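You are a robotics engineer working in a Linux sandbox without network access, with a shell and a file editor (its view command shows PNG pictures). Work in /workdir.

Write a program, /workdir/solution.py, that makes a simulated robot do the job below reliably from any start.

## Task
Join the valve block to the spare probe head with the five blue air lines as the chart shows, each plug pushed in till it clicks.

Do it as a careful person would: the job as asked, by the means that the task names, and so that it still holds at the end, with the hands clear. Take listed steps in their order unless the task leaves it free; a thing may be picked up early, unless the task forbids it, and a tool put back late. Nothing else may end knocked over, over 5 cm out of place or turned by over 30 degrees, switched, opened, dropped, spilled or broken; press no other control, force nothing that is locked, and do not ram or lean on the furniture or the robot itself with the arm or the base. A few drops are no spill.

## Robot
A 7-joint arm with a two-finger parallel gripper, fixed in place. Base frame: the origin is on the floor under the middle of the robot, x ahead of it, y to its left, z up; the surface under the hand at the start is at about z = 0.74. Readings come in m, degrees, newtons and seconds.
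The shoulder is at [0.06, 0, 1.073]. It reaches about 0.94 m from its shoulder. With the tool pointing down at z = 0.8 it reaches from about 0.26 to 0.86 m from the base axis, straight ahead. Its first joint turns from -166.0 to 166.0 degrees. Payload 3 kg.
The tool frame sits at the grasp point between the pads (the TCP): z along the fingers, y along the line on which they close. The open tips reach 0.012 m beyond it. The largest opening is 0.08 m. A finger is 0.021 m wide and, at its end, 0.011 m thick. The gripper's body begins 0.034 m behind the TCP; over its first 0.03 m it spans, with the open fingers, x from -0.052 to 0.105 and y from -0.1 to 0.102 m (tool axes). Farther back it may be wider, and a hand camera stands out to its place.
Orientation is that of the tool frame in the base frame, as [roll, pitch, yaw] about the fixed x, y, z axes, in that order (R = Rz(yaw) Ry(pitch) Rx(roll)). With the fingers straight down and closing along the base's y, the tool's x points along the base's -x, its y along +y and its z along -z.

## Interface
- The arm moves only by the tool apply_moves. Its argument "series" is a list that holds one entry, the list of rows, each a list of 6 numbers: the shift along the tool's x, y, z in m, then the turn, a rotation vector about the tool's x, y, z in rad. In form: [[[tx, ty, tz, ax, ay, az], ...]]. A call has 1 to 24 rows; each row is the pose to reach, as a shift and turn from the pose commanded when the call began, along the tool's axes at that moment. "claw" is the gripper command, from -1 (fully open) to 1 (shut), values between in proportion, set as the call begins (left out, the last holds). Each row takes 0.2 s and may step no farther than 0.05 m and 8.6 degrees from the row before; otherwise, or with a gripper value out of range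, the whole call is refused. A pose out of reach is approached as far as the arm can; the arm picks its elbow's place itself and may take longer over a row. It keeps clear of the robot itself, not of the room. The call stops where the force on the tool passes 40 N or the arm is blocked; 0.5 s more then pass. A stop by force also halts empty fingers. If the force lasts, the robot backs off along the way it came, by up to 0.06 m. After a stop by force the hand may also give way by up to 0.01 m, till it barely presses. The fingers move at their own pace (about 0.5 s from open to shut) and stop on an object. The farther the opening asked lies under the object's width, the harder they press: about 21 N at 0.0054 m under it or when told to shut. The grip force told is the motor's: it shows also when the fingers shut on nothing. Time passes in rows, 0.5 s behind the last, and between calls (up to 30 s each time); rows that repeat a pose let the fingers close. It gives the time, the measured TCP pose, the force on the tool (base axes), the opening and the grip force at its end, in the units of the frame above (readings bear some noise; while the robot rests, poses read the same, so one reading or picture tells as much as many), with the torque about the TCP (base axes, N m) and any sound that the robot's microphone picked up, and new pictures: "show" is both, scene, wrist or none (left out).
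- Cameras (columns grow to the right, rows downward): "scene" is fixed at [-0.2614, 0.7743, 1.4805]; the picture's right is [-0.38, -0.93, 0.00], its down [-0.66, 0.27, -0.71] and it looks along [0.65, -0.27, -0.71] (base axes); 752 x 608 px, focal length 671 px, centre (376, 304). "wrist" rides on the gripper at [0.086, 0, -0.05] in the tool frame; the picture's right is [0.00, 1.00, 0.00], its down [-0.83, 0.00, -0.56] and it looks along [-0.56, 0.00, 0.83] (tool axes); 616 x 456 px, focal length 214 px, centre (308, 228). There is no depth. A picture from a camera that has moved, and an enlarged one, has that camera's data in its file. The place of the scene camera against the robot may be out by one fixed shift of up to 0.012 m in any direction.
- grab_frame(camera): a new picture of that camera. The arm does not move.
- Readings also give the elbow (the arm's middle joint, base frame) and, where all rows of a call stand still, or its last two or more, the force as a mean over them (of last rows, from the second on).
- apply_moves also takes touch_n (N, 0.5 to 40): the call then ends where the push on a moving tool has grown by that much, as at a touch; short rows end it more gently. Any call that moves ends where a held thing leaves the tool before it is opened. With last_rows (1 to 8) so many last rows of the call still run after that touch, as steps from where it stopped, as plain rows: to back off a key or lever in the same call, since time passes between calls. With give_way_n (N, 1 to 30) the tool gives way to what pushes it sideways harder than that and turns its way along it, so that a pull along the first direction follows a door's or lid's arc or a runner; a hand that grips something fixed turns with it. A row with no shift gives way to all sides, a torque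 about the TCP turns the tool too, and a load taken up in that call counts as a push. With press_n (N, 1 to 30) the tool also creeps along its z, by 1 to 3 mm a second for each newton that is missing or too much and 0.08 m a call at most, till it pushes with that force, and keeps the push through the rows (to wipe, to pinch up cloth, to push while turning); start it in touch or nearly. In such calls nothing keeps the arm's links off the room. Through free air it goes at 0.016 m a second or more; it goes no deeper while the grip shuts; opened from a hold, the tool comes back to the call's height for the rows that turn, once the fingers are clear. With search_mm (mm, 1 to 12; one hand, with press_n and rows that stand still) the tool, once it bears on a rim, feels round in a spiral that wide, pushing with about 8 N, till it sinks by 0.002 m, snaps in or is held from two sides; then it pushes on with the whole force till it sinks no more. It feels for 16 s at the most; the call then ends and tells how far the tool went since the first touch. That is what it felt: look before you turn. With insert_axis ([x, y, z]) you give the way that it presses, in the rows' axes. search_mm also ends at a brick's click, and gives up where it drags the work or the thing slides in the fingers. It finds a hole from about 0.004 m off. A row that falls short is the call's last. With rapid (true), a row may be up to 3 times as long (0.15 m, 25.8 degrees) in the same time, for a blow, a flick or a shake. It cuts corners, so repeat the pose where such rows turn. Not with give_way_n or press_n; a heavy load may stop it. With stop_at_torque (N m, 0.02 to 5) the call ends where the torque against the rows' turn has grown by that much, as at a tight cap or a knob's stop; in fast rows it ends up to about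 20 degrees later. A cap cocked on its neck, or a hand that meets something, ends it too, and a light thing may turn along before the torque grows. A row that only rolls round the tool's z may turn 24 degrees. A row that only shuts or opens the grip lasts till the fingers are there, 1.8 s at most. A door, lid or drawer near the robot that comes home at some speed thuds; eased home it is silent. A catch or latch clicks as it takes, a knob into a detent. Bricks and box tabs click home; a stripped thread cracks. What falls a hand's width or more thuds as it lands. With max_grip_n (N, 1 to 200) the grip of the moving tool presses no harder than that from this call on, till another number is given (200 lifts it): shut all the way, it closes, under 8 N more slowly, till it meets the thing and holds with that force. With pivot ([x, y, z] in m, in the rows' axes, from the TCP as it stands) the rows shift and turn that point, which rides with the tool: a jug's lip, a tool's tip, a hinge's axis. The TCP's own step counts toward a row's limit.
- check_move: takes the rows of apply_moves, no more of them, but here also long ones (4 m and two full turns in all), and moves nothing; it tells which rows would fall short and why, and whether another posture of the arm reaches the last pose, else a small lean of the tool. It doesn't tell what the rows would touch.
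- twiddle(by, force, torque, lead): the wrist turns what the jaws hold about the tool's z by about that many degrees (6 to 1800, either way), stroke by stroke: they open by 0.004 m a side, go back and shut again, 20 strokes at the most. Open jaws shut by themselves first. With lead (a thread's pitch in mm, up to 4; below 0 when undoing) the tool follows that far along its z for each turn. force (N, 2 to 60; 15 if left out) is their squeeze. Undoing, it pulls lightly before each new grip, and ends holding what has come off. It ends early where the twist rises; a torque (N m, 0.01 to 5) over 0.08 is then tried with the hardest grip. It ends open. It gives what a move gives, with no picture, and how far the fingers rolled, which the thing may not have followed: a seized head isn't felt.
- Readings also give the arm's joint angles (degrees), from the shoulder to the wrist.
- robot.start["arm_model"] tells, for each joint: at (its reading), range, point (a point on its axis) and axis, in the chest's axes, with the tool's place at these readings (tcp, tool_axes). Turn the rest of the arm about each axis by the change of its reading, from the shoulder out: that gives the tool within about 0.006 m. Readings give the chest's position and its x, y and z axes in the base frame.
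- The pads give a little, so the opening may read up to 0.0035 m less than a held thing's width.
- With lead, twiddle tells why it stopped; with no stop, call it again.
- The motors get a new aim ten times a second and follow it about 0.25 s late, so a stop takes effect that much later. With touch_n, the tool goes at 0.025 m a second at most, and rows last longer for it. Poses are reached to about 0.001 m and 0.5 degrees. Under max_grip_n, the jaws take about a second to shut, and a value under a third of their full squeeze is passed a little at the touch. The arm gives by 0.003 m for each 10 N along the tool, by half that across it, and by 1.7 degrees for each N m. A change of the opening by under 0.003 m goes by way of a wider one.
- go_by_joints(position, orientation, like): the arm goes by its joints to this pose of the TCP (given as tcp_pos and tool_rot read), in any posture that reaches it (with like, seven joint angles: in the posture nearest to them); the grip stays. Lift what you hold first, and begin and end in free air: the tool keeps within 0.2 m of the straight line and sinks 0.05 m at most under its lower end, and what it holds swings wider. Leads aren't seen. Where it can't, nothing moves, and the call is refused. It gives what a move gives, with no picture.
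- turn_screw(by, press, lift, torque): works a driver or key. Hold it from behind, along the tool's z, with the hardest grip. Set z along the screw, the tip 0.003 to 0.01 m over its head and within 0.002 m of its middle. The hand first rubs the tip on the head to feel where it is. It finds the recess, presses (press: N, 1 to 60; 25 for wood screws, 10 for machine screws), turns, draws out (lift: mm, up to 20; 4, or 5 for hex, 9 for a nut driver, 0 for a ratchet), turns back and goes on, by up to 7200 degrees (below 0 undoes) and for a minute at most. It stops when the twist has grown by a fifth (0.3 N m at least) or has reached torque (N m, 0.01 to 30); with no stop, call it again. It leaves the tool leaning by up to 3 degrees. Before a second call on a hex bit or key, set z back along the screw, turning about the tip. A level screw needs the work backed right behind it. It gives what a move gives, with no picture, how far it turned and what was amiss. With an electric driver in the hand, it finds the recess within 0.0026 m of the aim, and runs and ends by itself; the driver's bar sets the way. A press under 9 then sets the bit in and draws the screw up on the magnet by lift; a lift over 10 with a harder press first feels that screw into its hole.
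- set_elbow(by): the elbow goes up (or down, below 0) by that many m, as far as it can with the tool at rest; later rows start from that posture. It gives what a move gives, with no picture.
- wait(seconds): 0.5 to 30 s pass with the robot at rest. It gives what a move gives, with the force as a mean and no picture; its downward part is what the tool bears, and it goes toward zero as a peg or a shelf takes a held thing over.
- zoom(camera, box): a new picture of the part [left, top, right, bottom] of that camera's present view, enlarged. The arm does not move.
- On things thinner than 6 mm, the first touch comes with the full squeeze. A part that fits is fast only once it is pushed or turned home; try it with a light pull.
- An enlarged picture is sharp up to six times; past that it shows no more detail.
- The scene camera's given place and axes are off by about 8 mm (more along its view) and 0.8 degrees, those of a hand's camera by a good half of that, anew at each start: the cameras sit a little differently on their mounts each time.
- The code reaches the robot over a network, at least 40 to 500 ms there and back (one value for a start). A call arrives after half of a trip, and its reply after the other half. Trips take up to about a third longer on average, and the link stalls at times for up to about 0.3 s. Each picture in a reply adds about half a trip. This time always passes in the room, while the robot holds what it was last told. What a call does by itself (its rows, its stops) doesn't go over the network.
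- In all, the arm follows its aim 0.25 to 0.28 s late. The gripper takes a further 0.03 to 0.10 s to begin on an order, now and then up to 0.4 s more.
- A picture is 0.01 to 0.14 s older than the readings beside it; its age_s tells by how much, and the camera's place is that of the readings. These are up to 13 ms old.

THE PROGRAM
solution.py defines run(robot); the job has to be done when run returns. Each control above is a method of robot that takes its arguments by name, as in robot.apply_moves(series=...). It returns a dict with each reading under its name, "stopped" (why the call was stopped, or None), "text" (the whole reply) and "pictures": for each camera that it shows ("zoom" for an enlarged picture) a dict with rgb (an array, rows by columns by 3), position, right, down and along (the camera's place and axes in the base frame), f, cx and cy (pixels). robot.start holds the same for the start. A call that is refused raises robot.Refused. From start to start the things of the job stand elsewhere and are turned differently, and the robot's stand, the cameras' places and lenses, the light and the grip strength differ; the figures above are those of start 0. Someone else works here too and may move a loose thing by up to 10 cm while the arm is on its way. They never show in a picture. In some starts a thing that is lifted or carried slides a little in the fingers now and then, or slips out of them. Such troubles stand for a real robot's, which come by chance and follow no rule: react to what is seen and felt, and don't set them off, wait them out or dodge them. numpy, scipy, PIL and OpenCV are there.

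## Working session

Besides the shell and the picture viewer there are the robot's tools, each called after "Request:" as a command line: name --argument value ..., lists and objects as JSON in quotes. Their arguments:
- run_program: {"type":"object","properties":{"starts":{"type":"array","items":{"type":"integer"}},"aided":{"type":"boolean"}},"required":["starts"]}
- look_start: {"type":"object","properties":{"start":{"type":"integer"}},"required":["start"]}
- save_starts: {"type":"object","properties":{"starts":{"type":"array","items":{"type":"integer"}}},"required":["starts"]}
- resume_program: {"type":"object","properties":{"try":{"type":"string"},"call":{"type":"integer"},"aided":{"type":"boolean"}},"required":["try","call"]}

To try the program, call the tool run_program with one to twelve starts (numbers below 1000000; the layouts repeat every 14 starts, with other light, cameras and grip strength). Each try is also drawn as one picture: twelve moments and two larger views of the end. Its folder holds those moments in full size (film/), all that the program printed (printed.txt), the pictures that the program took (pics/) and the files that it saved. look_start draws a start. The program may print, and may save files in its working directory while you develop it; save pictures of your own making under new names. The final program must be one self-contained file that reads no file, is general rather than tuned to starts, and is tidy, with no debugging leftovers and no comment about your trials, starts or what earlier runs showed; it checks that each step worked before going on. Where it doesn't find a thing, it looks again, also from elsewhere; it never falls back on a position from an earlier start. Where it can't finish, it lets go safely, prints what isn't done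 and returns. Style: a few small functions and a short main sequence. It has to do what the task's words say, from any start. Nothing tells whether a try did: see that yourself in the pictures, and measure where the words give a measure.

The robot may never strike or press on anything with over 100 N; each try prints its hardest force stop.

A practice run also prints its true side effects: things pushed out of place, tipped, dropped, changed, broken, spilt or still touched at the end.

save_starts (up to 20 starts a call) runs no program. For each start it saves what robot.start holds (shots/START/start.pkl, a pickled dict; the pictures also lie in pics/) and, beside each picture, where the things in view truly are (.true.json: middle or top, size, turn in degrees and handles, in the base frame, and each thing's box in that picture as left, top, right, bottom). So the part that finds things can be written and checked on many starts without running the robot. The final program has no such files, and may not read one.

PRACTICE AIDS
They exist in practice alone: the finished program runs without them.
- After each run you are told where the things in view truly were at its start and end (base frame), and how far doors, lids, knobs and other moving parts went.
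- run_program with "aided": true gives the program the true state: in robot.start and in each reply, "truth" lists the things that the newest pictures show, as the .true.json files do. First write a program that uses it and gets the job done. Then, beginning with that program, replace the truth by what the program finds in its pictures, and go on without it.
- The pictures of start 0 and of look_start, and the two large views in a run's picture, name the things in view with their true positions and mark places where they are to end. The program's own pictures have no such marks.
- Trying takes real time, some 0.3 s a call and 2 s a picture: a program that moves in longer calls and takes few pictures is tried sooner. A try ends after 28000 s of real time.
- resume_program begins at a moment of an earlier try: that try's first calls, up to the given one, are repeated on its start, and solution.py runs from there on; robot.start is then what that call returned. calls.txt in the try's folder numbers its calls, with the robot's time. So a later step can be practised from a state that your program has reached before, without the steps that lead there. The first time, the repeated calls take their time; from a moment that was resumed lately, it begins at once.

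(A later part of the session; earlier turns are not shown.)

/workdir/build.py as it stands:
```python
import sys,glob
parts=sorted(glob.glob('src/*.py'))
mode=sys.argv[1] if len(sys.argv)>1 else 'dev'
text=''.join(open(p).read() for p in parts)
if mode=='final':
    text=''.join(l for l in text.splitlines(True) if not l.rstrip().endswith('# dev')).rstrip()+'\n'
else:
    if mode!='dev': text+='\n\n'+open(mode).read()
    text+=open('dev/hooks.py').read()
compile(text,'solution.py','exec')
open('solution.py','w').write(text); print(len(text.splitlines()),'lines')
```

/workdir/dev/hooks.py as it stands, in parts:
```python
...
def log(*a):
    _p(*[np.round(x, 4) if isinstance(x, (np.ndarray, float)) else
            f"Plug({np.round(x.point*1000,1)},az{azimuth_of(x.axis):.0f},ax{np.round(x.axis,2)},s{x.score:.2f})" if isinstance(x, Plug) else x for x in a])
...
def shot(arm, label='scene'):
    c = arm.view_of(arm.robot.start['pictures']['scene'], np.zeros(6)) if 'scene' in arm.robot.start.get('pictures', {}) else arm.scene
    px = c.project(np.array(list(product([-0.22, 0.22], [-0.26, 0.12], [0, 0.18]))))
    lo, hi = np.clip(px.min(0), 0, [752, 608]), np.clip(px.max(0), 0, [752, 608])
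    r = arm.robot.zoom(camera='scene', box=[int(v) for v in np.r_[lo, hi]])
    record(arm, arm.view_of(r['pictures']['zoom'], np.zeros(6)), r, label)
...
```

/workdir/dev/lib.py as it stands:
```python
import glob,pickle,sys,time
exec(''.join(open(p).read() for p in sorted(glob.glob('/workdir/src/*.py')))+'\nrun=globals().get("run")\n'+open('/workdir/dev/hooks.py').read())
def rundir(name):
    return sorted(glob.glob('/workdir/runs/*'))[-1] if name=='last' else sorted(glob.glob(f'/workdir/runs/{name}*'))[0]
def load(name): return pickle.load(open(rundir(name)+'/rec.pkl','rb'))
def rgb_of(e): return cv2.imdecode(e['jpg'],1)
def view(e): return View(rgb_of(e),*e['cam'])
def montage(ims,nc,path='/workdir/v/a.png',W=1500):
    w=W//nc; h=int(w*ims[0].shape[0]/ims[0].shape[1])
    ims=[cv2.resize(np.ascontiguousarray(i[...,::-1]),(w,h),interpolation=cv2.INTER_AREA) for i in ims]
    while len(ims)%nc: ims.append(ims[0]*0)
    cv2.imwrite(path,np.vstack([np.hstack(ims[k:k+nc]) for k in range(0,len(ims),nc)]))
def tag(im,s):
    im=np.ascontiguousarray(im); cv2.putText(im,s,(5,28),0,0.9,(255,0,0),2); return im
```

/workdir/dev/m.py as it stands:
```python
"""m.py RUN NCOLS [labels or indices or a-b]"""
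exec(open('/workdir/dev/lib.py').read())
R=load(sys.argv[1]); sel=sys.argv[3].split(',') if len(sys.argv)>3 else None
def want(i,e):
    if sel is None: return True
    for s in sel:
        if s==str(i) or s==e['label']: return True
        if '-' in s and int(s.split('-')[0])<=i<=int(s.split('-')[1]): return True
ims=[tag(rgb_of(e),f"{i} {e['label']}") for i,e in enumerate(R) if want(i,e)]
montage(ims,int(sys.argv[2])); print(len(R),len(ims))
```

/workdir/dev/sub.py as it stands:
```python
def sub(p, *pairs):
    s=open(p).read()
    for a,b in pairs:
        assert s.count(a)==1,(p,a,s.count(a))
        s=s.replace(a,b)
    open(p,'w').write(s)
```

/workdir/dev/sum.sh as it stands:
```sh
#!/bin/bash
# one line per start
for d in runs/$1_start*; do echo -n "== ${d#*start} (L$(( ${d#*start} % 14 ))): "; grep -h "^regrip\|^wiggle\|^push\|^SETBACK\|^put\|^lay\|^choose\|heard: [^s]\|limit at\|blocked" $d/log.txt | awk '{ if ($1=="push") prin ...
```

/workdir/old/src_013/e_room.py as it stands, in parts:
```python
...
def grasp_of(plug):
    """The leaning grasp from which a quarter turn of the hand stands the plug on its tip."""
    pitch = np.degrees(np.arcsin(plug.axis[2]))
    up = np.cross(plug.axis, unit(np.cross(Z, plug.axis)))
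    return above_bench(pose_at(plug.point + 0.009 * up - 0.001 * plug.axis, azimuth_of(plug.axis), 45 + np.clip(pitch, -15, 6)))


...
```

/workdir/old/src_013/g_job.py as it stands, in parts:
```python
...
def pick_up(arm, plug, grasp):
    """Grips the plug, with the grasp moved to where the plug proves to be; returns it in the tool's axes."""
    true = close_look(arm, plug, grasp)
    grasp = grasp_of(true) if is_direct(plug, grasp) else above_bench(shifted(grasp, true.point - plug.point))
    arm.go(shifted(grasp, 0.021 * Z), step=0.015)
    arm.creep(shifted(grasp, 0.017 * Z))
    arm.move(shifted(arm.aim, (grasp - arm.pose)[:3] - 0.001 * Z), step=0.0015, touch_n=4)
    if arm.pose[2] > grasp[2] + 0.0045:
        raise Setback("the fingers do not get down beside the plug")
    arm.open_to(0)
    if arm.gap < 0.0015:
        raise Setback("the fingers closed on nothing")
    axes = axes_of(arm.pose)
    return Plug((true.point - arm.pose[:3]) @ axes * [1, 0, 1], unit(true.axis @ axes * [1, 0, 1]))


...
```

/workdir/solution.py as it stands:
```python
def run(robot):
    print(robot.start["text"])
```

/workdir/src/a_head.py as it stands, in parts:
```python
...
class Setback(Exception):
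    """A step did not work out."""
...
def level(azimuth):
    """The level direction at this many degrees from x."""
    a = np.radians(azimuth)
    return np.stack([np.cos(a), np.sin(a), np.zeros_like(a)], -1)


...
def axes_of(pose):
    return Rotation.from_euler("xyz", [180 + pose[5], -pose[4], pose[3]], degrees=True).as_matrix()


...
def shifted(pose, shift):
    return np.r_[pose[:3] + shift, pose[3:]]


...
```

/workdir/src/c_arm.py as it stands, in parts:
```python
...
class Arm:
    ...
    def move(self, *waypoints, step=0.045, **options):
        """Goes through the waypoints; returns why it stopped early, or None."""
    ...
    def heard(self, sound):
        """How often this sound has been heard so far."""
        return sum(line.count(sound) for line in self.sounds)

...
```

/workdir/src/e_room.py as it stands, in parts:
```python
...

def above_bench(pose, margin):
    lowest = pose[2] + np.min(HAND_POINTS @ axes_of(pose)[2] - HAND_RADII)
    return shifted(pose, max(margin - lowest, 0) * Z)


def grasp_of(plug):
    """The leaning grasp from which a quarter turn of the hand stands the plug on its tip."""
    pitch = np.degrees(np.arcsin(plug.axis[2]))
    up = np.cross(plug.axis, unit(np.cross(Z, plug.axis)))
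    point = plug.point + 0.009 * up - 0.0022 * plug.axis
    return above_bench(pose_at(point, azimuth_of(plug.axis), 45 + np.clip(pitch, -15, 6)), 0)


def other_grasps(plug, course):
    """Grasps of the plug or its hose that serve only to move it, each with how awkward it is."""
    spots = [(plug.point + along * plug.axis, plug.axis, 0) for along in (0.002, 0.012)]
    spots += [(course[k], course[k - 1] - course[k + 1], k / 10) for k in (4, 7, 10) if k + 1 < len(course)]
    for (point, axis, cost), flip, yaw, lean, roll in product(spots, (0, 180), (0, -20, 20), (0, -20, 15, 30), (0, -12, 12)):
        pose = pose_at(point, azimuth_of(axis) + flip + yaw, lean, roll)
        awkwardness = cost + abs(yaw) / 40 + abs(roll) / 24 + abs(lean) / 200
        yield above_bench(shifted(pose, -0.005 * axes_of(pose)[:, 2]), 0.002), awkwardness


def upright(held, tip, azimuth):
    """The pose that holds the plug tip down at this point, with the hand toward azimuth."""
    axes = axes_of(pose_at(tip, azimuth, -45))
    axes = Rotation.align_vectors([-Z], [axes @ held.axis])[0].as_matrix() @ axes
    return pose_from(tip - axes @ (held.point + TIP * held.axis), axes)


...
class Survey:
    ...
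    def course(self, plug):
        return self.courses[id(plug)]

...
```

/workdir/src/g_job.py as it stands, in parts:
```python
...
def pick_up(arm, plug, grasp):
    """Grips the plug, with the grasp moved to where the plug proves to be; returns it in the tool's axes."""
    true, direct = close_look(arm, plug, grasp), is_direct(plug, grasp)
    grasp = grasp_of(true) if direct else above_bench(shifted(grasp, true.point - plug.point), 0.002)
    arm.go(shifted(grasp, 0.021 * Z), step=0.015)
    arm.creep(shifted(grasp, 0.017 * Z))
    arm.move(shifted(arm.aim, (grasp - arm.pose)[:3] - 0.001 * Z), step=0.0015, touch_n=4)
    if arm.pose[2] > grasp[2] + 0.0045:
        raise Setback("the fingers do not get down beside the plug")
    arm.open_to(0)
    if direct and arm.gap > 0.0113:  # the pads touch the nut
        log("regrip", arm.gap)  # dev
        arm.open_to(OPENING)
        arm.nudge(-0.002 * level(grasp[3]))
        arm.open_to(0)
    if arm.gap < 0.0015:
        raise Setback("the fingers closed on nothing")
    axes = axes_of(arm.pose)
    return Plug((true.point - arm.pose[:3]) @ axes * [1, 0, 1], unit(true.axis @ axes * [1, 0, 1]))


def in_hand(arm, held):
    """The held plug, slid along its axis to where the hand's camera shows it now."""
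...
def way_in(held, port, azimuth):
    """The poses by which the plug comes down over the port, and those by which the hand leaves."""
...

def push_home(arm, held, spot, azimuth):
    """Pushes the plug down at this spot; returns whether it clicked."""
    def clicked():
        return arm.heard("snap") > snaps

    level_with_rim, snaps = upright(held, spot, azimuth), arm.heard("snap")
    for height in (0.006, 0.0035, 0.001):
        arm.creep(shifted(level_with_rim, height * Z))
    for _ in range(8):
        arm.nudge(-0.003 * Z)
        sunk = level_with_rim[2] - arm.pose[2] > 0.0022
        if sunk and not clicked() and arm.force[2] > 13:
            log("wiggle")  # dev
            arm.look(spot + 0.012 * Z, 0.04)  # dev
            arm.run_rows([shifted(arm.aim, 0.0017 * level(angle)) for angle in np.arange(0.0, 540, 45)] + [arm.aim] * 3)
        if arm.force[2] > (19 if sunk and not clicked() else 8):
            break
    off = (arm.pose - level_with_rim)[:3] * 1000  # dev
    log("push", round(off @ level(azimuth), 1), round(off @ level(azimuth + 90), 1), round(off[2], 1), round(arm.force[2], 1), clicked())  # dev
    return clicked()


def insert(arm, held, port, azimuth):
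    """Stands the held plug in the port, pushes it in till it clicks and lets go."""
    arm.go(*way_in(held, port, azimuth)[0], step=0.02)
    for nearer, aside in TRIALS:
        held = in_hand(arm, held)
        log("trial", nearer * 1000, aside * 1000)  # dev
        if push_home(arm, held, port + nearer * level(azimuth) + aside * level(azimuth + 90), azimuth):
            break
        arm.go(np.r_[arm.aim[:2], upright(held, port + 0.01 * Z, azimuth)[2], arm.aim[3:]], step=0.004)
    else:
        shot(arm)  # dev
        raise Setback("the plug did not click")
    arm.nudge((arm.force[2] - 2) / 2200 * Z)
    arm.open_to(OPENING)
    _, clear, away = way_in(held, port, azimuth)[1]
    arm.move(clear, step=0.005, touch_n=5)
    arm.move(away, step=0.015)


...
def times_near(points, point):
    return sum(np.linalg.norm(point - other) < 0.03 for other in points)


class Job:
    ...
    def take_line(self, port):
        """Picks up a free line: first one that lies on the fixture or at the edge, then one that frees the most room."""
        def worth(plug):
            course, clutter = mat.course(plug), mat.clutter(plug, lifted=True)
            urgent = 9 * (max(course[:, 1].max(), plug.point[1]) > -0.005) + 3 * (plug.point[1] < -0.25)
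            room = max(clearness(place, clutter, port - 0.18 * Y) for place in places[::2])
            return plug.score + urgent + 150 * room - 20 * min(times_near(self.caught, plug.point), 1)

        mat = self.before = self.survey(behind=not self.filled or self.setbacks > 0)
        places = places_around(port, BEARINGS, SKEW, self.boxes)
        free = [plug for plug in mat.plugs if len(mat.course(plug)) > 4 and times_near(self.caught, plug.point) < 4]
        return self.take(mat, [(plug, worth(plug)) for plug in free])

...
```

```bash
cd /workdir && mkdir -p old/src_ctx6 && cp src/* old/src_ctx6/ && python - <<'E'
exec(open('dev/sub.py').read())
sub('src/e_room.py',
 ("45 + np.clip(pitch, -15, 6)), 0)","45 + np.clip(pitch, -15, 6)))"),
 ("axes_of(pose)[:, 2]), 0.002), awkwardness","axes_of(pose)[:, 2])), awkwardness"),
 ("def above_bench(pose, margin):\n","def above_bench(pose, margin=0.0009):\n    \"\"\"The pose, raised if need be so that the hand keeps off the bench.\"\"\"\n"),
)
sub('src/g_job.py',
 ("above_bench(shifted(grasp, true.point - plug.point), 0.002)","above_bench(shifted(grasp, true.point - plug.point))"),
 ("(grasp - arm.pose)[:3] - 0.001 * Z), step","(grasp - arm.pose)[:3]), step"),
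 ("grasp[2] + 0.0045:","grasp[2] + 0.004:"),
 ('''def push_home(arm, held, spot, azimuth):
    """Pushes the plug down at this spot; returns whether it clicked."""
    def clicked():
        return arm.heard("snap") > snaps

    level_with_rim, snaps = upright(held, spot, azimuth), arm.heard("snap")
''','''def push_home(arm, held, spot, azimuth, force):
    """Pushes the plug down at this spot, with up to this force in the port; returns whether it sank in and clicked."""
    def clicked():
        return arm.heard("snap") > snaps

    level_with_rim, snaps = upright(held, spot, azimuth), arm.heard("snap")
'''),
 ("(19 if sunk and not clicked() else 8)","(force if sunk and not clicked() else 8)"),
 ('''clicked())  # dev
    return clicked()
''','''clicked())  # dev
    return sunk, clicked()


def sweep_in(arm, held, port, azimuth, start):
    """Brings the plug in anew, low over the port from this far in front, to push aside a hose that lies in its way."""
    above, low = (upright(held, port + height * Z, azimuth) for height in (0.055, 0.007))
    shift = start * level(azimuth)
    arm.move(above, shifted(above, shift), shifted(low, shift), low, step=0.01, touch_n=5)
    arm.go(way_in(held, port, azimuth)[0][-1], step=0.01)
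'''),
 ('''    arm.go(*way_in(held, port, azimuth)[0], step=0.02)
    for nearer, aside in TRIALS:
        held = in_hand(arm, held)
        log("trial", nearer * 1000, aside * 1000)  # dev
        if push_home(arm, held, port + nearer * level(azimuth) + aside * level(azimuth + 90), azimuth):
            break
        arm.go(np.r_[arm.aim[:2], upright(held, port + 0.01 * Z, azimuth)[2], arm.aim[3:]], step=0.004)
    else:
        shot(arm)  # dev
        raise Setback("the plug did not click")
''','''    spots, sweeps = list(port + TRIALS @ level(azimuth + np.array([0, 90]))), [0.05, -0.02]
    arm.go(*way_in(held, port, azimuth)[0], step=0.02)
    while True:
        held = in_hand(arm, held)
        log("trial", *np.round(TRIALS[-len(spots)] * 1000, 1))  # dev
        sunk, clicked = push_home(arm, held, spots[0], azimuth, 13 if sweeps else 19)
        if clicked:
            break
        arm.go(np.r_[arm.aim[:2], upright(held, port + 0.01 * Z, azimuth)[2], arm.aim[3:]], step=0.004)
        if sunk and sweeps:
            log("sweep")  # dev
            sweep_in(arm, held, port, azimuth, sweeps.pop(0))
        elif not sunk and len(spots) > 1:
            del spots[0]
        else:
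            raise Setback("the plug did not click")
'''),
 ('''        free = [plug for plug in mat.plugs if len(mat.course(plug)) > 4 and times_near(self.caught, plug.point) < 4]
''','''        troubles = self.caught + [point for point, _ in self.failed]
        free = [plug for plug in mat.plugs if len(mat.course(plug)) > 4 and times_near(troubles, plug.point) < 6]
'''),
)
sub('dev/sum.sh',('^regrip\\|','^sweep\\|^regrip\\|'),('else if ($1=="wiggle")','else if ($1=="sweep") printf "S"; else if ($1=="wiggle")'))
E
grep -n "above_bench" src/*.py; python build.py && python -c "import ast;ast.parse(open('solution.py').read())"
```

```text
src/e_room.py:29:def above_bench(pose, margin=0.0009):
src/e_room.py:40:    return above_bench(pose_at(point, azimuth_of(plug.axis), 45 + np.clip(pitch, -15, 6)))
src/e_room.py:50:        yield above_bench(shifted(pose, -0.005 * axes_of(pose)[:, 2])), awkwardness
src/e_room.py:65:    return above_bench(shifted(pose, 0.002 * Z - axes_of(pose) @ held.point), 0.002)
src/g_job.py:44:    grasp = grasp_of(true) if direct else above_bench(shifted(grasp, true.point - plug.point))
1228 lines
```

Request:
run_program --starts '[59,60,61,62,63,64,65,66,67,68,69,70]'

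```text
start 59: the program ran to its end; ended at 1067 s after 486 calls; force stops 0; side effects: none; picture: runs/035_start59/film.png
truly, at the start (base frame, m): blue air line middle [0.356, 0.266, 0.743]; air line plug middle [0.353, 0.435, 0.746], turned 90.0 degrees; air line plug middle [0.356, 0.097, 0.746], turned 85.0 degrees; blue air line middle [0.319, 0.174, 0.743]; air line plug middle [0.319, 0.343, 0.746], turned 87.0 degrees; air line plug middle [0.313, 0.005, 0.746], turned 81.0 degrees; blue air line middle [0.448, 0.136, 0.762]; air line plug middle [0.574, 0.224, 0.753], turned 167.0 degrees; air line plug middle [0.369, -0.002, 0.746], turned 39.0 degrees; blue air line middle [0.418, 0.19, 0.743]; air line plug middle [0.411, 0.359, 0.746], turned 90.0 degrees; air line plug middle [0.42, 0.021, 0.746], turned 85.0 degrees; blue air line middle [0.44, 0.258, 0.743]; air line plug middle [0.431, 0.426, 0.746], turned 90.0 degrees; air line plug middle [0.443, 0.089, 0.746], turned 84.0 degrees; spring retainer middle [0.31, 0.464, 0.757], turned -90.0 degrees
truly, at the end (base frame, m): blue air line middle [0.595, 0.132, 0.888]; air line plug middle [0.615, 0.068, 0.862], turned 21.0 degrees; air line plug middle [0.52, 0.149, 0.787], turned 168.0 degrees; blue air line middle [0.572, 0.235, 0.865]; air line plug middle [0.615, 0.325, 0.862], turned 45.0 degrees; air line plug middle [0.52, 0.197, 0.785], turned 148.0 degrees; blue air line middle [0.599, 0.12, 0.862]; air line plug middle [0.614, 0.197, 0.862], turned 15.0 degrees; air line plug middle [0.52, 0.101, 0.786], turned 158.0 degrees; blue air line middle [0.593, 0.207, 0.89]; air line plug middle [0.615, 0.133, 0.861], turned 39.0 degrees; air line plug middle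 [0.52, 0.245, 0.785], turned 149.0 degrees; blue air line middle [0.591, 0.307, 0.885]; air line plug middle [0.614, 0.261, 0.862], turned 41.0 degrees; air line plug middle [0.52, 0.293, 0.787], turned 146.0 degrees; spring retainer middle [0.31, 0.464, 0.757], turned -90.0 degrees
Looking again: the valve block and the probe head are not in view.
Looking again: the valve block and the probe head are not in view.
All five lines are joined.
real time 1468

start 60: the program ran to its end; ended at 796 s after 431 calls; force stops 0; side effects: none; picture: runs/035_start60/film.png
truly, at the start (base frame, m): blue air line middle [0.153, 0.475, 0.743]; air line plug middle [0.032, 0.593, 0.746], turned 133.0 degrees; air line plug middle [0.27, 0.353, 0.746], turned 127.0 degrees; blue air line middle [0.207, 0.475, 0.743]; air line plug middle [0.081, 0.588, 0.746], turned 135.0 degrees; air line plug middle [0.328, 0.357, 0.746], turned 129.0 degrees; blue air line middle [0.22, 0.52, 0.743]; air line plug middle [0.097, 0.636, 0.746], turned 134.0 degrees; air line plug middle [0.339, 0.4, 0.746], turned 128.0 degrees; blue air line middle [0.271, 0.519, 0.743]; air line plug middle [0.148, 0.634, 0.746], turned 134.0 degrees; air line plug middle [0.39, 0.399, 0.746], turned 128.0 degrees; blue air line middle [0.228, 0.583, 0.743]; air line plug middle [0.096, 0.687, 0.746], turned 139.0 degrees; air line plug middle [0.357, 0.473, 0.746], turned 133.0 degrees; bearing shell middle [0.394, 0.257, 0.75], turned -45.0 degrees
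truly, at the end (base frame, m): blue air line middle [0.362, 0.708, 0.867]; air line plug middle [0.311, 0.77, 0.862], turned 86.0 degrees; air line plug middle [0.335, 0.613, 0.786], turned -179.0 degrees; blue air line middle [0.435, 0.599, 0.865]; air line plug middle [0.403, 0.545, 0.786], turned 19.0 degrees; air line plug middle [0.402, 0.68, 0.862], turned -94.0 degrees; blue air line middle [0.434, 0.623, 0.889]; air line plug middle [0.493, 0.59, 0.861], turned 84.0 degrees; air line plug middle [0.369, 0.58, 0.786], turned -166.0 degrees; blue air line middle [0.308, 0.742, 0.887]; air line plug middle [0.356, 0.725, 0.863], turned 89.0 degrees; air line plug middle [0.267, 0.681, 0.787], turned -171.0 degrees; blue air line middle [0.395, 0.66, 0.882]; air line plug middle [0.301, 0.647, 0.785], turned 25.0 degrees; air line plug middle [0.448, 0.635, 0.862], turned -92.0 degrees; spring retainer middle [-0.003, 0.653, 0.757], turned -45.0 degrees
All five lines are joined.
real time 1217

start 61: the program ran to its end; ended at 794 s after 438 calls; force stops 0; side effects: none; picture: runs/035_start61/film.png
truly, at the start (base frame, m): blue air line middle [0.066, 0.501, 0.743]; air line plug middle [-0.037, 0.633, 0.746], turned 132.0 degrees; air line plug middle [0.156, 0.361, 0.746], turned 124.0 degrees; blue air line middle [0.133, 0.407, 0.744]; air line plug middle [0.024, 0.535, 0.747], turned -12.0 degrees; air line plug middle [0.242, 0.279, 0.746], turned 88.0 degrees; blue air line middle [0.132, 0.48, 0.743]; air line plug middle [0.01, 0.598, 0.746], turned 133.0 degrees; air line plug middle [0.249, 0.359, 0.746], turned 123.0 degrees; blue air line middle [0.192, 0.467, 0.743]; air line plug middle [0.069, 0.583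, 0.746], turned 134.0 degrees; air line plug middle [0.31, 0.347, 0.746], turned 128.0 degrees; blue air line middle [0.248, 0.521, 0.743]; air line plug middle [0.116, 0.627, 0.746], turned 143.0 degrees; air line plug middle [0.38, 0.415, 0.746], turned 143.0 degrees; spring retainer middle [-0.109, 0.618, 0.757], turned -45.0 degrees
truly, at the end (base frame, m): blue air line middle [0.326, 0.584, 0.89]; air line plug middle [0.387, 0.554, 0.863], turned 91.0 degrees; air line plug middle [0.263, 0.544, 0.786], turned -160.0 degrees; blue air line middle [0.316, 0.611, 0.864]; air line plug middle [0.296, 0.645, 0.862], turned 87.0 degrees; air line plug middle [0.297, 0.51, 0.785], turned -156.0 degrees; blue air line middle [0.238, 0.642, 0.871]; air line plug middle [0.229, 0.577, 0.785], turned 2.0 degrees; air line plug middle [0.206, 0.735, 0.861], turned -90.0 degrees; blue air line middle [0.268, 0.631, 0.897]; air line plug middle [0.341, 0.6, 0.862], turned 93.0 degrees; air line plug middle [0.195, 0.611, 0.786], turned -168.0 degrees; blue air line middle [0.199, 0.707, 0.887]; air line plug middle [0.251, 0.69, 0.863], turned 88.0 degrees; air line plug middle [0.161, 0.646, 0.785], turned -155.0 degrees; spring retainer middle [-0.109, 0.618, 0.757], turned -45.0 degrees
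All five lines are joined.
real time 1305

start 62: the program ran to its end; ended at 800 s after 437 calls; force stops 0; side effects: none; picture: runs/035_start62/film.png
truly, at the start (base frame, m): blue air line middle [0.056, 0.447, 0.743]; air line plug middle [-0.064, 0.566, 0.746], turned 132.0 degrees; air line plug middle [0.171, 0.324, 0.746], turned 127.0 degrees; blue air line middle [0.116, 0.453, 0.743]; air line plug middle [-0.004, 0.572, 0.746], turned 132.0 degrees; air line plug middle [0.232, 0.331, 0.746], turned 127.0 degrees; blue air line middle [0.15, 0.492, 0.743]; air line plug middle [0.017, 0.596, 0.746], turned 138.0 degrees; air line plug middle [0.279, 0.384, 0.746], turned 131.0 degrees; blue air line middle [0.093, 0.576, 0.743]; air line plug middle [-0.027, 0.695, 0.746], turned 133.0 degrees; air line plug middle [0.207, 0.452, 0.746], turned 124.0 degrees; blue air line middle [0.123, 0.608, 0.743]; air line plug middle [0.013, 0.736, 0.746], turned 128.0 degrees; air line plug middle [0.229, 0.477, 0.746], turned 122.0 degrees; spring retainer middle [-0.144, 0.653, 0.757], turned -45.0 degrees
truly, at the end (base frame, m): blue air line middle [0.297, 0.621, 0.883]; air line plug middle [0.351, 0.589, 0.862], turned 89.0 degrees; air line plug middle [0.227, 0.579, 0.785], turned -166.0 degrees; blue air line middle [0.285, 0.593, 0.853]; air line plug middle [0.261, 0.68, 0.861], turned 89.0 degrees; air line plug middle [0.261, 0.545, 0.787], turned 167.0 degrees; blue air line middle [0.218, 0.705, 0.869]; air line plug middle [0.193, 0.613, 0.785], turned 7.0 degrees; air line plug middle [0.169, 0.77, 0.862], turned -97.0 degrees; blue air line middle [0.243, 0.672, 0.879]; air line plug middle [0.159,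 0.647, 0.786], turned -45.0 degrees; air line plug middle [0.306, 0.635, 0.862], turned -28.0 degrees; blue air line middle [0.163, 0.739, 0.889]; air line plug middle [0.215, 0.725, 0.861], turned 95.0 degrees; air line plug middle [0.125, 0.681, 0.787], turned -167.0 degrees; spring retainer middle [-0.144, 0.653, 0.757], turned -45.0 degrees
All five lines are joined.
real time 1222

start 63: the program ran to its end; ended at 788 s after 459 calls; force stops 0; side effects: none; picture: runs/035_start63/film.png
truly, at the start (base frame, m): blue air line middle [0.136, 0.428, 0.743]; air line plug middle [0.016, 0.548, 0.746], turned 132.0 degrees; air line plug middle [0.251, 0.305, 0.746], turned 127.0 degrees; blue air line middle [0.228, 0.423, 0.744]; air line plug middle [0.105, 0.536, 0.746], turned 3.0 degrees; air line plug middle [0.358, 0.315, 0.746], turned 103.0 degrees; blue air line middle [0.159, 0.498, 0.744]; air line plug middle [0.029, 0.605, 0.746], turned 122.0 degrees; air line plug middle [0.291, 0.4, 0.747], turned -24.0 degrees; blue air line middle [0.241, 0.499, 0.743]; air line plug middle [0.12, 0.617, 0.746], turned 132.0 degrees; air line plug middle [0.357, 0.377, 0.746], turned 127.0 degrees; blue air line middle [0.244, 0.559, 0.743]; air line plug middle [0.131, 0.684, 0.746], turned 129.0 degrees; air line plug middle [0.353, 0.43, 0.746], turned 123.0 degrees; bearing shell middle [0.358, 0.222, 0.75], turned -45.0 degrees
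truly, at the end (base frame, m): blue air line middle [0.394, 0.581, 0.896]; air line plug middle [0.457, 0.554, 0.862], turned 90.0 degrees; air line plug middle [0.334, 0.544, 0.787], turned -168.0 degrees; blue air line middle [0.324, 0.678, 0.866]; air line plug middle [0.277, 0.736, 0.862], turned 151.0 degrees; air line plug middle [0.3, 0.578, 0.786], turned 122.0 degrees; blue air line middle [0.407, 0.577, 0.853]; air line plug middle [0.368, 0.51, 0.786], turned 5.0 degrees; air line plug middle [0.367, 0.644, 0.862], turned -87.0 degrees; blue air line middle [0.336, 0.629, 0.897]; air line plug middle [0.411, 0.599, 0.862], turned 94.0 degrees; air line plug middle [0.266, 0.612, 0.785], turned -164.0 degrees; blue air line middle [0.272, 0.706, 0.886]; air line plug middle [0.321, 0.689, 0.862], turned 85.0 degrees; air line plug middle [0.232, 0.645, 0.786], turned -170.0 degrees; spring retainer middle [-0.038, 0.618, 0.757], turned -45.0 degrees
All five lines are joined.
real time 1334

start 64: the program ran to its end; ended at 783 s after 434 calls; force stops 0; side effects: none; picture: runs/035_start64/film.png
truly, at the start (base frame, m): blue air line middle [0.112, 0.369, 0.743]; air line plug middle [-0.007, 0.489, 0.746], turned 132.0 degrees; air line plug middle [0.226, 0.245, 0.746], turned 126.0 degrees; blue air line middle [0.116, 0.445, 0.743]; air line plug middle [-0.008, 0.559, 0.746], turned 134.0 degrees; air line plug middle [0.236, 0.326, 0.746], turned 129.0 degrees; blue air line middle [0.132, 0.48, 0.743]; air line plug middle [0.01, 0.598, 0.746], turned 132.0 degrees; air line plug middle [0.249, 0.359, 0.746], turned 123.0 degrees; blue air line middle [0.169, 0.507, 0.743]; air line plug middle [0.05, 0.627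, 0.746], turned 132.0 degrees; air line plug middle [0.283, 0.383, 0.746], turned 126.0 degrees; blue air line middle [0.142, 0.564, 0.743]; air line plug middle [0.015, 0.676, 0.746], turned 135.0 degrees; air line plug middle [0.264, 0.447, 0.746], turned 130.0 degrees; spring retainer middle [-0.109, 0.618, 0.757], turned -45.0 degrees
truly, at the end (base frame, m): blue air line middle [0.332, 0.586, 0.882]; air line plug middle [0.387, 0.554, 0.861], turned 87.0 degrees; air line plug middle [0.262, 0.544, 0.785], turned -162.0 degrees; blue air line middle [0.34, 0.577, 0.862]; air line plug middle [0.297, 0.51, 0.785], turned 11.0 degrees; air line plug middle [0.296, 0.645, 0.862], turned -102.0 degrees; blue air line middle [0.255, 0.656, 0.86]; air line plug middle [0.206, 0.735, 0.862], turned 93.0 degrees; air line plug middle [0.229, 0.578, 0.787], turned -170.0 degrees; blue air line middle [0.289, 0.608, 0.864]; air line plug middle [0.341, 0.599, 0.861], turned 80.0 degrees; air line plug middle [0.195, 0.611, 0.786], turned -170.0 degrees; blue air line middle [0.241, 0.674, 0.863]; air line plug middle [0.16, 0.645, 0.786], turned 12.0 degrees; air line plug middle [0.251, 0.69, 0.861], turned -88.0 degrees; spring retainer middle [-0.109, 0.618, 0.757], turned -45.0 degrees
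All five lines are joined.
real time 1240

start 65: the program ran to its end; ended at 910 s after 527 calls; force stops 0; side effects: none; picture: runs/035_start65/film.png
truly, at the start (base frame, m): blue air line middle [0.06, 0.445, 0.743]; air line plug middle [-0.062, 0.562, 0.746], turned 133.0 degrees; air line plug middle [0.178, 0.325, 0.746], turned 128.0 degrees; blue air line middle [0.081, 0.471, 0.743]; air line plug middle [-0.04, 0.589, 0.746], turned 133.0 degrees; air line plug middle [0.197, 0.349, 0.746], turned 127.0 degrees; blue air line middle [0.075, 0.538, 0.743]; air line plug middle [-0.046, 0.655, 0.746], turned 133.0 degrees; air line plug middle [0.193, 0.417, 0.746], turned 127.0 degrees; blue air line middle [0.137, 0.512, 0.743]; air line plug middle [0.021, 0.635, 0.746], turned 130.0 degrees; air line plug middle [0.248, 0.385, 0.746], turned 125.0 degrees; blue air line middle [0.168, 0.552, 0.743]; air line plug middle [0.057, 0.68, 0.746], turned 128.0 degrees; air line plug middle [0.275, 0.421, 0.746], turned 122.0 degrees; spring retainer middle [-0.144, 0.653, 0.757], turned -45.0 degrees
truly, at the end (base frame, m): blue air line middle [0.201, 0.674, 0.866]; air line plug middle [0.17, 0.77, 0.862], turned 87.0 degrees; air line plug middle [0.193, 0.613, 0.785], turned -168.0 degrees; blue air line middle [0.297, 0.622, 0.881]; air line plug middle [0.227, 0.579, 0.785], turned 17.0 degrees; air line plug middle [0.351, 0.589, 0.861], turned -85.0 degrees; blue air line middle [0.279, 0.59, 0.862]; air line plug middle [0.261, 0.545, 0.786], turned 26.0 degrees; air line plug middle [0.261, 0.68, 0.861], turned -99.0 degrees; blue air line middle [0.249, 0.64, 0.866]; air line plug middle [0.305, 0.634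, 0.863], turned 93.0 degrees; air line plug middle [0.159, 0.647, 0.785], turned -169.0 degrees; blue air line middle [0.168, 0.743, 0.883]; air line plug middle [0.215, 0.725, 0.862], turned 88.0 degrees; air line plug middle [0.125, 0.681, 0.786], turned -160.0 degrees; spring retainer middle [-0.144, 0.653, 0.757], turned -45.0 degrees
All five lines are joined.
real time 1459

start 66: the program ran to its end; ended at 838 s after 439 calls; force stops 0; side effects: none; picture: runs/035_start66/film.png
truly, at the start (base frame, m): blue air line middle [0.075, 0.4, 0.743]; air line plug middle [-0.047, 0.518, 0.746], turned 133.0 degrees; air line plug middle [0.192, 0.279, 0.746], turned 127.0 degrees; blue air line middle [0.067, 0.467, 0.743]; air line plug middle [-0.054, 0.585, 0.746], turned 133.0 degrees; air line plug middle [0.184, 0.345, 0.746], turned 127.0 degrees; blue air line middle [0.131, 0.474, 0.743]; air line plug middle [0.001, 0.582, 0.746], turned 137.0 degrees; air line plug middle [0.257, 0.362, 0.746], turned 132.0 degrees; blue air line middle [0.16, 0.509, 0.743]; air line plug middle [0.039, 0.626, 0.746], turned 132.0 degrees; air line plug middle [0.277, 0.387, 0.746], turned 123.0 degrees; blue air line middle [0.181, 0.56, 0.743]; air line plug middle [0.063, 0.681, 0.746], turned 131.0 degrees; air line plug middle [0.294, 0.435, 0.746], turned 126.0 degrees; connecting rod middle [0.448, 0.369, 0.75], turned -45.0 degrees
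truly, at the end (base frame, m): blue air line middle [0.347, 0.584, 0.872]; air line plug middle [0.386, 0.554, 0.861], turned 94.0 degrees; air line plug middle [0.263, 0.543, 0.785], turned -161.0 degrees; blue air line middle [0.322, 0.565, 0.851]; air line plug middle [0.296, 0.645, 0.861], turned 89.0 degrees; air line plug middle [0.296, 0.51, 0.785], turned -175.0 degrees; blue air line middle [0.257, 0.661, 0.869]; air line plug middle [0.229, 0.578, 0.785], turned 20.0 degrees; air line plug middle [0.206, 0.735, 0.862], turned -94.0 degrees; blue air line middle [0.293, 0.618, 0.873]; air line plug middle [0.195, 0.611, 0.785], turned 17.0 degrees; air line plug middle [0.341, 0.599, 0.862], turned -101.0 degrees; blue air line middle [0.202, 0.707, 0.886]; air line plug middle [0.251, 0.69, 0.863], turned 91.0 degrees; air line plug middle [0.161, 0.645, 0.786], turned -166.0 degrees; spring retainer middle [-0.109, 0.618, 0.757], turned -45.0 degrees
All five lines are joined.
real time 1235

start 67: the program ran to its end; ended at 1550 s after 824 calls; force stops 0; side effects: none; picture: runs/035_start67/film.png
truly, at the start (base frame, m): blue air line middle [0.113, 0.498, 0.743]; air line plug middle [-0.012, 0.611, 0.746], turned 135.0 degrees; air line plug middle [0.234, 0.381, 0.746], turned 129.0 degrees; blue air line middle [0.151, 0.591, 0.743]; air line plug middle [0.065, 0.737, 0.747], turned 123.0 degrees; air line plug middle [0.232, 0.443, 0.747], turned 120.0 degrees; blue air line middle [0.238, 0.711, 0.81]; air line plug middle [0.349, 0.81, 0.831], turned 127.0 degrees; air line plug middle [0.178, 0.575, 0.749], turned -17.0 degrees; blue air line middle [0.177, 0.578, 0.744]; air line plug middle [0.036,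 0.67, 0.746], turned 15.0 degrees; air line plug middle [0.312, 0.479, 0.746], turned 92.0 degrees; blue air line middle [0.26, 0.595, 0.743]; air line plug middle [0.143, 0.716, 0.746], turned 131.0 degrees; air line plug middle [0.373, 0.469, 0.746], turned 125.0 degrees; spring retainer middle [-0.038, 0.689, 0.757], turned -45.0 degrees
truly, at the end (base frame, m): blue air line middle [0.328, 0.737, 0.866]; air line plug middle [0.277, 0.806, 0.863], turned 81.0 degrees; air line plug middle [0.299, 0.648, 0.785], turned -176.0 degrees; blue air line middle [0.403, 0.664, 0.874]; air line plug middle [0.457, 0.625, 0.861], turned 33.0 degrees; air line plug middle [0.333, 0.614, 0.785], turned -143.0 degrees; blue air line middle [0.338, 0.666, 0.865]; air line plug middle [0.266, 0.682, 0.786], turned -112.0 degrees; air line plug middle [0.412, 0.67, 0.861], turned 69.0 degrees; blue air line middle [0.379, 0.683, 0.862]; air line plug middle [0.367, 0.58, 0.785], turned 25.0 degrees; air line plug middle [0.367, 0.716, 0.862], turned -105.0 degrees; blue air line middle [0.272, 0.777, 0.886]; air line plug middle [0.321, 0.761, 0.861], turned 79.0 degrees; air line plug middle [0.232, 0.716, 0.785], turned -161.0 degrees; spring retainer middle [-0.038, 0.689, 0.757], turned -45.0 degrees
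Line E-3: the plug is not where it was seen.
Line B-4: the plug did not click.
Line B-4: the fingers closed on nothing.
Line B-4: a move fell short (stopped in row 7: the held thing left the tool; the commanded pose is now the measured one).
Line B-4: the line's far end is not in view.
Line B-4: the line's far end is not in view.
All five lines are joined.
real time 2394

start 68: the program ran to its end; ended at 745 s after 415 calls; force stops 0; side effects: none; picture: runs/035_start68/film.png
truly, at the start (base frame, m): blue air line middle [0.198, 0.378, 0.743]; air line plug middle [0.076, 0.494, 0.746], turned 139.0 degrees; air line plug middle [0.313, 0.254, 0.746], turned 134.0 degrees; blue air line middle [0.146, 0.457, 0.743]; air line plug middle [0.009, 0.553, 0.746], turned 131.0 degrees; air line plug middle [0.273, 0.347, 0.746], turned 129.0 degrees; blue air line middle [0.172, 0.574, 0.744]; air line plug middle [0.093, 0.722, 0.746], turned 107.0 degrees; air line plug middle [0.245, 0.424, 0.746], turned 153.0 degrees; blue air line middle [0.254, 0.432, 0.744]; air line plug middle [0.15, 0.562, 0.747], turned -42.0 degrees; air line plug middle [0.334, 0.284, 0.746], turned 105.0 degrees; blue air line middle [0.187, 0.551, 0.743]; air line plug middle [0.04, 0.634, 0.746], turned 146.0 degrees; air line plug middle [0.333, 0.467, 0.746], turned 134.0 degrees; spring retainer middle [-0.038, 0.618, 0.757], turned -45.0 degrees
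truly, at the end (base frame, m): blue air line middle [0.399, 0.589, 0.88]; air line plug middle [0.333, 0.543, 0.785], turned 20.0 degrees; air line plug middle [0.457, 0.554, 0.862], turned -80.0 degrees; blue air line middle [0.411, 0.583, 0.867]; air line plug middle [0.368, 0.51, 0.785], turned -3.0 degrees; air line plug middle [0.367, 0.645, 0.862], turned -95.0 degrees; blue air line middle [0.296, 0.67, 0.847]; air line plug middle [0.321, 0.69, 0.861], turned -30.0 degrees; air line plug middle [0.232, 0.645, 0.785], turned -32.0 degrees; blue air line middle [0.304, 0.641, 0.856]; air line plug middle [0.276, 0.735, 0.861], turned 79.0 degrees; air line plug middle [0.3, 0.577, 0.786], turned 175.0 degrees; blue air line middle [0.359, 0.594, 0.853]; air line plug middle [0.266, 0.611, 0.786], turned 12.0 degrees; air line plug middle [0.412, 0.599, 0.861], turned -90.0 degrees; spring retainer middle [-0.038, 0.618, 0.757], turned -45.0 degrees
All five lines are joined.
real time 1178

start 69: the program ran to its end; ended at 923 s after 500 calls; force stops 0; side effects: none; picture: runs/035_start69/film.png
truly, at the start (base frame, m): blue air line middle [0.017, 0.456, 0.743]; air line plug middle [-0.101, 0.576, 0.746], turned 138.0 degrees; air line plug middle [0.131, 0.331, 0.746], turned 129.0 degrees; blue air line middle [0.049, 0.5, 0.743]; air line plug middle [-0.079, 0.611, 0.746], turned 136.0 degrees; air line plug middle [0.172, 0.384, 0.746], turned 130.0 degrees; blue air line middle [0.02, 0.586, 0.743]; air line plug middle [-0.1, 0.705, 0.746], turned 132.0 degrees; air line plug middle [0.136, 0.463, 0.746], turned 127.0 degrees; blue air line middle [0.15, 0.555, 0.743]; air line plug middle [0.021, 0.662, 0.746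], turned 127.0 degrees; air line plug middle [0.275, 0.442, 0.746], turned 114.0 degrees; blue air line middle [0.036, 0.599, 0.746]; air line plug middle [0.007, 0.746, 0.746], turned 134.0 degrees; air line plug middle [-0.041, 0.464, 0.746], turned -135.0 degrees; spring retainer middle [-0.18, 0.689, 0.757], turned -45.0 degrees
truly, at the end (base frame, m): blue air line middle [0.165, 0.71, 0.866]; air line plug middle [0.135, 0.806, 0.861], turned 88.0 degrees; air line plug middle [0.158, 0.648, 0.786], turned -170.0 degrees; blue air line middle [0.256, 0.655, 0.889]; air line plug middle [0.316, 0.625, 0.862], turned 98.0 degrees; air line plug middle [0.192, 0.614, 0.785], turned 173.0 degrees; blue air line middle [0.221, 0.672, 0.858]; air line plug middle [0.271, 0.671, 0.862], turned 32.0 degrees; air line plug middle [0.124, 0.682, 0.786], turned -162.0 degrees; blue air line middle [0.133, 0.777, 0.884]; air line plug middle [0.179, 0.76, 0.862], turned 82.0 degrees; air line plug middle [0.09, 0.716, 0.785], turned -166.0 degrees; blue air line middle [0.262, 0.668, 0.866]; air line plug middle [0.225, 0.715, 0.862], turned 91.0 degrees; air line plug middle [0.226, 0.58, 0.786], turned -163.0 degrees; spring retainer middle [-0.18, 0.689, 0.757], turned -45.0 degrees
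Line E-3: a move fell short (out of reach).
Line E-3: the fingers closed on nothing.
All five lines are joined.
real time 1394

start 70: the program ran to its end; ended at 737 s after 432 calls; force stops 0; side effects: none; picture: runs/035_start70/film.png
truly, at the start (base frame, m): blue air line middle [0.216, 0.482, 0.743]; air line plug middle [0.096, 0.602, 0.746], turned 132.0 degrees; air line plug middle [0.33, 0.358, 0.746], turned 126.0 degrees; blue air line middle [0.285, 0.466, 0.743]; air line plug middle [0.179, 0.598, 0.746], turned 126.0 degrees; air line plug middle [0.385, 0.331, 0.746], turned 120.0 degrees; blue air line middle [0.234, 0.566, 0.743]; air line plug middle [0.12, 0.69, 0.746], turned 130.0 degrees; air line plug middle [0.345, 0.438, 0.746], turned 124.0 degrees; blue air line middle [0.275, 0.612, 0.743]; air line plug middle [0.152, 0.728, 0.746], turned 134.0 degrees; air line plug middle [0.393, 0.492, 0.746], turned 128.0 degrees; blue air line middle [0.295, 0.654, 0.743]; air line plug middle [0.168, 0.765, 0.746], turned 136.0 degrees; air line plug middle [0.418, 0.539, 0.746], turned 130.0 degrees; black rod nut middle [0.556, 0.165, 0.745], turned -45.0 degrees
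truly, at the end (base frame, m): blue air line middle [0.391, 0.723, 0.864]; air line plug middle [0.347, 0.806, 0.863], turned 91.0 degrees; air line plug middle [0.37, 0.648, 0.786], turned -172.0 degrees; blue air line middle [0.472, 0.672, 0.866]; air line plug middle [0.438, 0.716, 0.862], turned 72.0 degrees; air line plug middle [0.438, 0.58, 0.785], turned -163.0 degrees; blue air line middle [0.469, 0.657, 0.888]; air line plug middle [0.528, 0.625, 0.862], turned 91.0 degrees; air line plug middle [0.404, 0.614, 0.786], turned -170.0 degrees; blue air line middle [0.418, 0.716, 0.878]; air line plug middle [0.483, 0.67, 0.861], turned 93.0 degrees; air line plug middle [0.336, 0.682, 0.785], turned -166.0 degrees; blue air line middle [0.38, 0.749, 0.876]; air line plug middle [0.302, 0.716, 0.786], turned 13.0 degrees; air line plug middle [0.392, 0.761, 0.863], turned -87.0 degrees; spring retainer middle [0.033, 0.689, 0.757], turned -45.0 degrees
All five lines are joined.
real time 1195
```

```bash
cd /workdir; dev/sum.sh 035; grep -n "^trial\|^push\|^wiggle\|^held\|^SETBACK\|^sweep\|^choose\|^put\|^lay\|pop\|thud" runs/035_start67/log.txt | sed 's/,ax\[[^]]*\]//g; s/  */ /g; s/Plug//g' | cut -c1-150 | sed -n '/SETBACK the plug did/,$p' | head -30; grep -n "^trial\|^push\|^wiggle\|^held\|^SETBACK\|^sweep\|<pic" runs/035_start67/log.txt | sed 's/,ax\[[^]]*\]//g; s/  */ /g; s/Plug//g' | cut -c1-150 | grep -B32 "SETBACK the plug did"
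```

```text
== 59 (L3): Dl+ oput Dr+ Dl+ Dr-+ Dl+ D+ oput Dl+ D+ oput Dl+ D+ ports ABCDE12345
== 60 (L4): Dl+ D+ Dl+ D+ Dl+ D+ Dl+ DwvS+ oput Dl+ D+ ports ABCDE12345
== 61 (L5): Dl+ D+ Dl+ D+ Dl+ D+ oput Dl+ D+ oput Dl+ D+ ports ABCDE12345
== 62 (L6): Dl+ D+ Dl+ D+ Dl+ D+ oput Dl+ D+ oput Dl+ D+ ports ABCDE12345
== 63 (L7): Dl+ D+ Dl+ D+ Dl+ D-+ oput Dl+ DwvS+ oput Dl+ D+ ports ABCDE12345
== 64 (L8): Dl+ D+ Dl+ D+ Dl+ D+ oput Dl+ D+ oput Dl+ D+ ports ABCDE12345
== 65 (L9): Dl+ oput oput oput oput D+ Dl+ D+ Dl+ D+ oput Dl+ D+ oput Dl+ D+ ports ABCDE12345
== 66 (L10): Dl+ D+ Dl+ D+ Dl+ D+ oput Dl+ D+ oput Dl+ D+ ports ABCDE12345
== 67 (L11): oput {thud}o[the plug is not where it was seen] oput Dl+ D---wwvSwvSww+ Dl+ D+ Dl+ D-w+ Dl+ oput DwvSwvSwwv[the plug did not click] put Dr[the fingers closed on nothing] DwwvSwwvSwwwv[a move fell short (stopped in row ] [the line's far end is not in view] {pop}put Dl+ [the line's far end is not in view] D+ oput Dl+ D+ ports ABCDE12345
== 68 (L12): Dl+ D+ Dl+ D+ Dl+ D+ Dl+ D+ oput Dl+ D+ ports ABCDE12345
== 69 (L13): Dl+ o[a move fell short (out of reach)] o[the fingers closed on nothing] Dr+ Dl+ D-+ Dl+ D+ Dl+ Dr---wvSw+ oput Dl+ D+ ports ABCDE12345
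== 70 (L0): Dl+ D+ Dl+ D+ Dl+ D+ oput Dl+ D+ oput Dl+ D+ ports ABCDE12345
613:SETBACK the plug did not click
616:put ([ 33.5 -167.2 6.3],az-66,s1.00) [0. 0. 0.17]
632:choose ([ 28. -171. 6.3],az-60,s0.83) direct 8.4503
646:SETBACK the fingers closed on nothing
660:choose ([ 32. -167. 6.3],az-60,s0.99) direct 4.7492
674:held (along 2.1 up -9.3 y -0.0 pitch -5.5 s 1.00) slide 0.3901 0.25357565 seen (along 3.4 up -5.2 y -0.1 pitch 21.5 s 0.63)
675:trial 0.0 0.0
684:wiggle
688:wiggle
691:push -2.2 -0.2 -9.0 15.6 False
693:sweep
697:held (along 2.4 up -9.4 y -0.0 pitch -5.5 s 1.00) slide -1.1497 0.1853493 seen (along -1.0 up -16.9 y 0.8 pitch 11.0 s 0.67)
698:trial 0.0 0.0
707:wiggle
711:wiggle
714:push 0.6 -0.3 -9.0 15.3 False
716:sweep
720:held (along 1.3 up -9.3 y 0.0 pitch -5.5 s 1.00) slide -1.7602 0.21450414 seen (along -2.3 up -17.0 y 1.0 pitch 4.3 s 0.76)
721:trial 0.0 0.0
730:wiggle
735:wiggle
739:wiggle
742:push -0.3 -1.6 -11.0 22.7 False
744:SETBACK a move fell short (stopped in row 7: the held thing left the tool; the commanded pose is now the measured one)
760:SETBACK the line's far end is not in view
769: [1171 pull_out] [-50. -9.3 126.1] [-106 -45 0] miss 1.5 0.1 F [-0.2 -1.2 0. ] gap 10.6 q [123, 52, -51, 110, -13, 8, 77] el 1.23 heard: pop
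771:put ([ 149.6 -160.5 6.3],az-4,s1.00) [-0.25 0. 0.35]
785:choose ([ 153. -173. 6.3],az30,s0.98) direct 11.9553
798:lay ([ -41.7 -179.9 6.3],az-121,s1.00) 0.018
804:held (along 2.6 up -9.6 y -0.0 pitch -0.3 s 1.00) slide 2.6615 0.56400144 seen (along 5.0 up -11.4 y 0.4 pitch 12.7 s 0.88)
505: <pic 92 halves>
506: <pic 93 halves>
514: <pic 94 close_look>
516: <pic 95 close_look>
530: <pic 96 halves>
531: <pic 97 halves>
532: <pic 98 halves>
533: <pic 99 halves>
541: <pic 100 close_look>
543: <pic 101 close_look>
552: <pic 102 in_hand>
553:held (along 1.7 up -9.5 y -0.0 pitch -9.9 s 1.00) slide -0.4998 0.16593505 seen (along -0.2 up -15.3 y 0.7 pitch 7.7 s 0.70)
554:trial 0.0 0.0
564:wiggle
565: <pic 103 push_home>
567:push 1.0 0.3 -8.1 14.0 False
569:sweep
572: <pic 104 in_hand>
573:held (along 1.2 up -9.4 y -0.0 pitch -9.9 s 1.00) slide -0.9766 0.17377558 seen (along -1.7 up -16.0 y 1.0 pitch 2.7 s 0.69)
574:trial 0.0 0.0
584:wiggle
585: <pic 105 push_home>
587:push -1.7 -0.4 -6.8 15.6 False
589:sweep
592: <pic 106 in_hand>
593:held (along 0.2 up -9.2 y -0.0 pitch -9.9 s 1.00) slide 0.1461 0.17880265 seen (along -1.7 up -16.4 y 0.7 pitch 5.9 s 0.69)
594:trial 0.0 0.0
604:wiggle
605: <pic 107 push_home>
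608:wiggle
609: <pic 108 push_home>
611:push -2.3 -0.2 -9.0 19.2 False
613:SETBACK the plug did not click
```

```bash
cd /workdir && python dev/m.py 035_start67 4 98-112,117-121; grep -n "^choose\|^close" runs/035_start67/log.txt | sed 's/  */ /g; s/Plug//g' | sed -n '/^53[0-9]/,/^66[0-9]/p' | cut -c1-260; sed -n 544,551p runs/035_start67/log.txt | cut -c1-110;  sed -n 640,646p runs/035_start67/log.txt | cut -c1-150
```

```text
181 20
539:choose ([ -12. -164. 6.3],az-80,ax[ 0.17 -0.98 0. ],s0.74) direct 8.1832
544:close ([ -14. -161. 6.3],az-70,ax[ 0.34 -0.94 0. ],s0.88) ([ -12. -163. 6.3],az-80,ax[ 0.17 -0.98 0. ],s0.80) ([ -11.7 -163. 12.7],az-80,ax[ 0.17 -0.98 0. ],s1.00) ([ -12.8 -160.6 13.2],az-80,ax[ 0.16 -0.89 -0.42],s0.89) ([ -12.5 -160.9 14.2],az-81,ax[ 0.1
632:choose ([ 28. -171. 6.3],az-60,ax[ 0.5 -0.87 0. ],s0.83) direct 8.4503
637:close ([ 32. -165. 6.3],az-70,ax[ 0.34 -0.94 0. ],s1.00) ([ 29. -167. 6.3],az-60,ax[ 0.5 -0.87 0. ],s0.96) ([ 30. -168.8 16.8],az-60,ax[ 0.5 -0.87 0. ],s1.00) ([ 28.5 -167.1 16.2],az-59,ax[ 0.46 -0.76 -0.46],s0.80) ([ 28.4 -167.2 16.6],az-60,ax[ 0.44 -0.77
660:choose ([ 32. -167. 6.3],az-60,ax[ 0.5 -0.87 0. ],s0.99) direct 4.7492
close Plug([ -14.  -161.     6.3],az-70,ax[ 0.34 -0.94  0.  ],s0.88) Plug([ -12.  -163.     6.3],az-80,ax[ 0.1
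  [852 pick_up] [ -11.6 -162.8   42.7] [-80  30   0] miss 1.1 0.1 F [-0.9 -0.4 -0.2] gap 22.3 q [88, 43, -15, 
  [853 creep] [ -13.8 -162.    40.2] [-80  30   0] miss 0.7 0.1 F [0.  0.1 0.2] gap 22.3 q [88, 43, -15, 99, 2
  [856 pick_up] [ -13.1 -161.3   21.9] [-80  30   0] miss 1.6 0.1 F [-0.5 -0.1 -0.1] gap 22.3 q [87, 45, -14, 
  [858 pick_up] [ -13.2 -161.5   22.8] [-80  30   0] miss 1.6 0.1 F [-0.3 -0.1  1.5] gap 11.1 q [87, 45, -14, 
  [860 draw] [ -13.6 -161.5   53.1] [-80  30   0] miss 1.9 0.1 F [ 0.1 -0.8  0.5] gap 10.7 q [89, 42, -16, 99,
  [864 plug_probe] [ 49.6  38.6 204.6] [-105  -35    0] miss 1.1 0.2 F [-0.8 -0.4  0.9] gap 10.6 q [106, 36, -
  [866 insert] [ 60.9  87.6 156.2] [-105  -35    0] miss 1.6 0.1 F [ 0.   0.1 -0.3] gap 10.6 q [96, 45, -36, 1
  [997 pick_up] [  29.5 -168.9   23.7] [-59  30   0] miss 0.5 0.2 F [ 0.6 -0.1  0.3] gap 21.5 q [87, 42, -13, 104, 8, 65, -7] el 1.25
  [998 pick_up] [  29.5 -168.9   23.8] [-59  30   0] miss 0.4 0.1 F [-0.1 -0.2  0.4] gap 12.1 q [87, 42, -13, 104, 8, 65, -7] el 1.25
regrip 0.0121
  [1000 pick_up] [  29.5 -168.9   23.9] [-59  30   0] miss 0.3 0.1 F [-0.2 -0.1  0. ] gap 21.8 q [87, 42, -13, 104, 8, 65, -7] el 1.25
  [1002 pick_up] [  28.7 -167.4   23.7] [-59  30   0] miss 0.5 0.1 F [0.1 0.3 0.1] gap 21.8 q [87, 42, -13, 104, 8, 65, -7] el 1.25
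  [1003 pick_up] [  27.7 -165.4   27.4] [-59  30   0] miss 3.9 0.2 F [-0.6  1.9  6. ] gap 0.1 q [87, 42, -13, 104, 8, 65, -7] el 1.25
SETBACK the fingers closed on nothing
```

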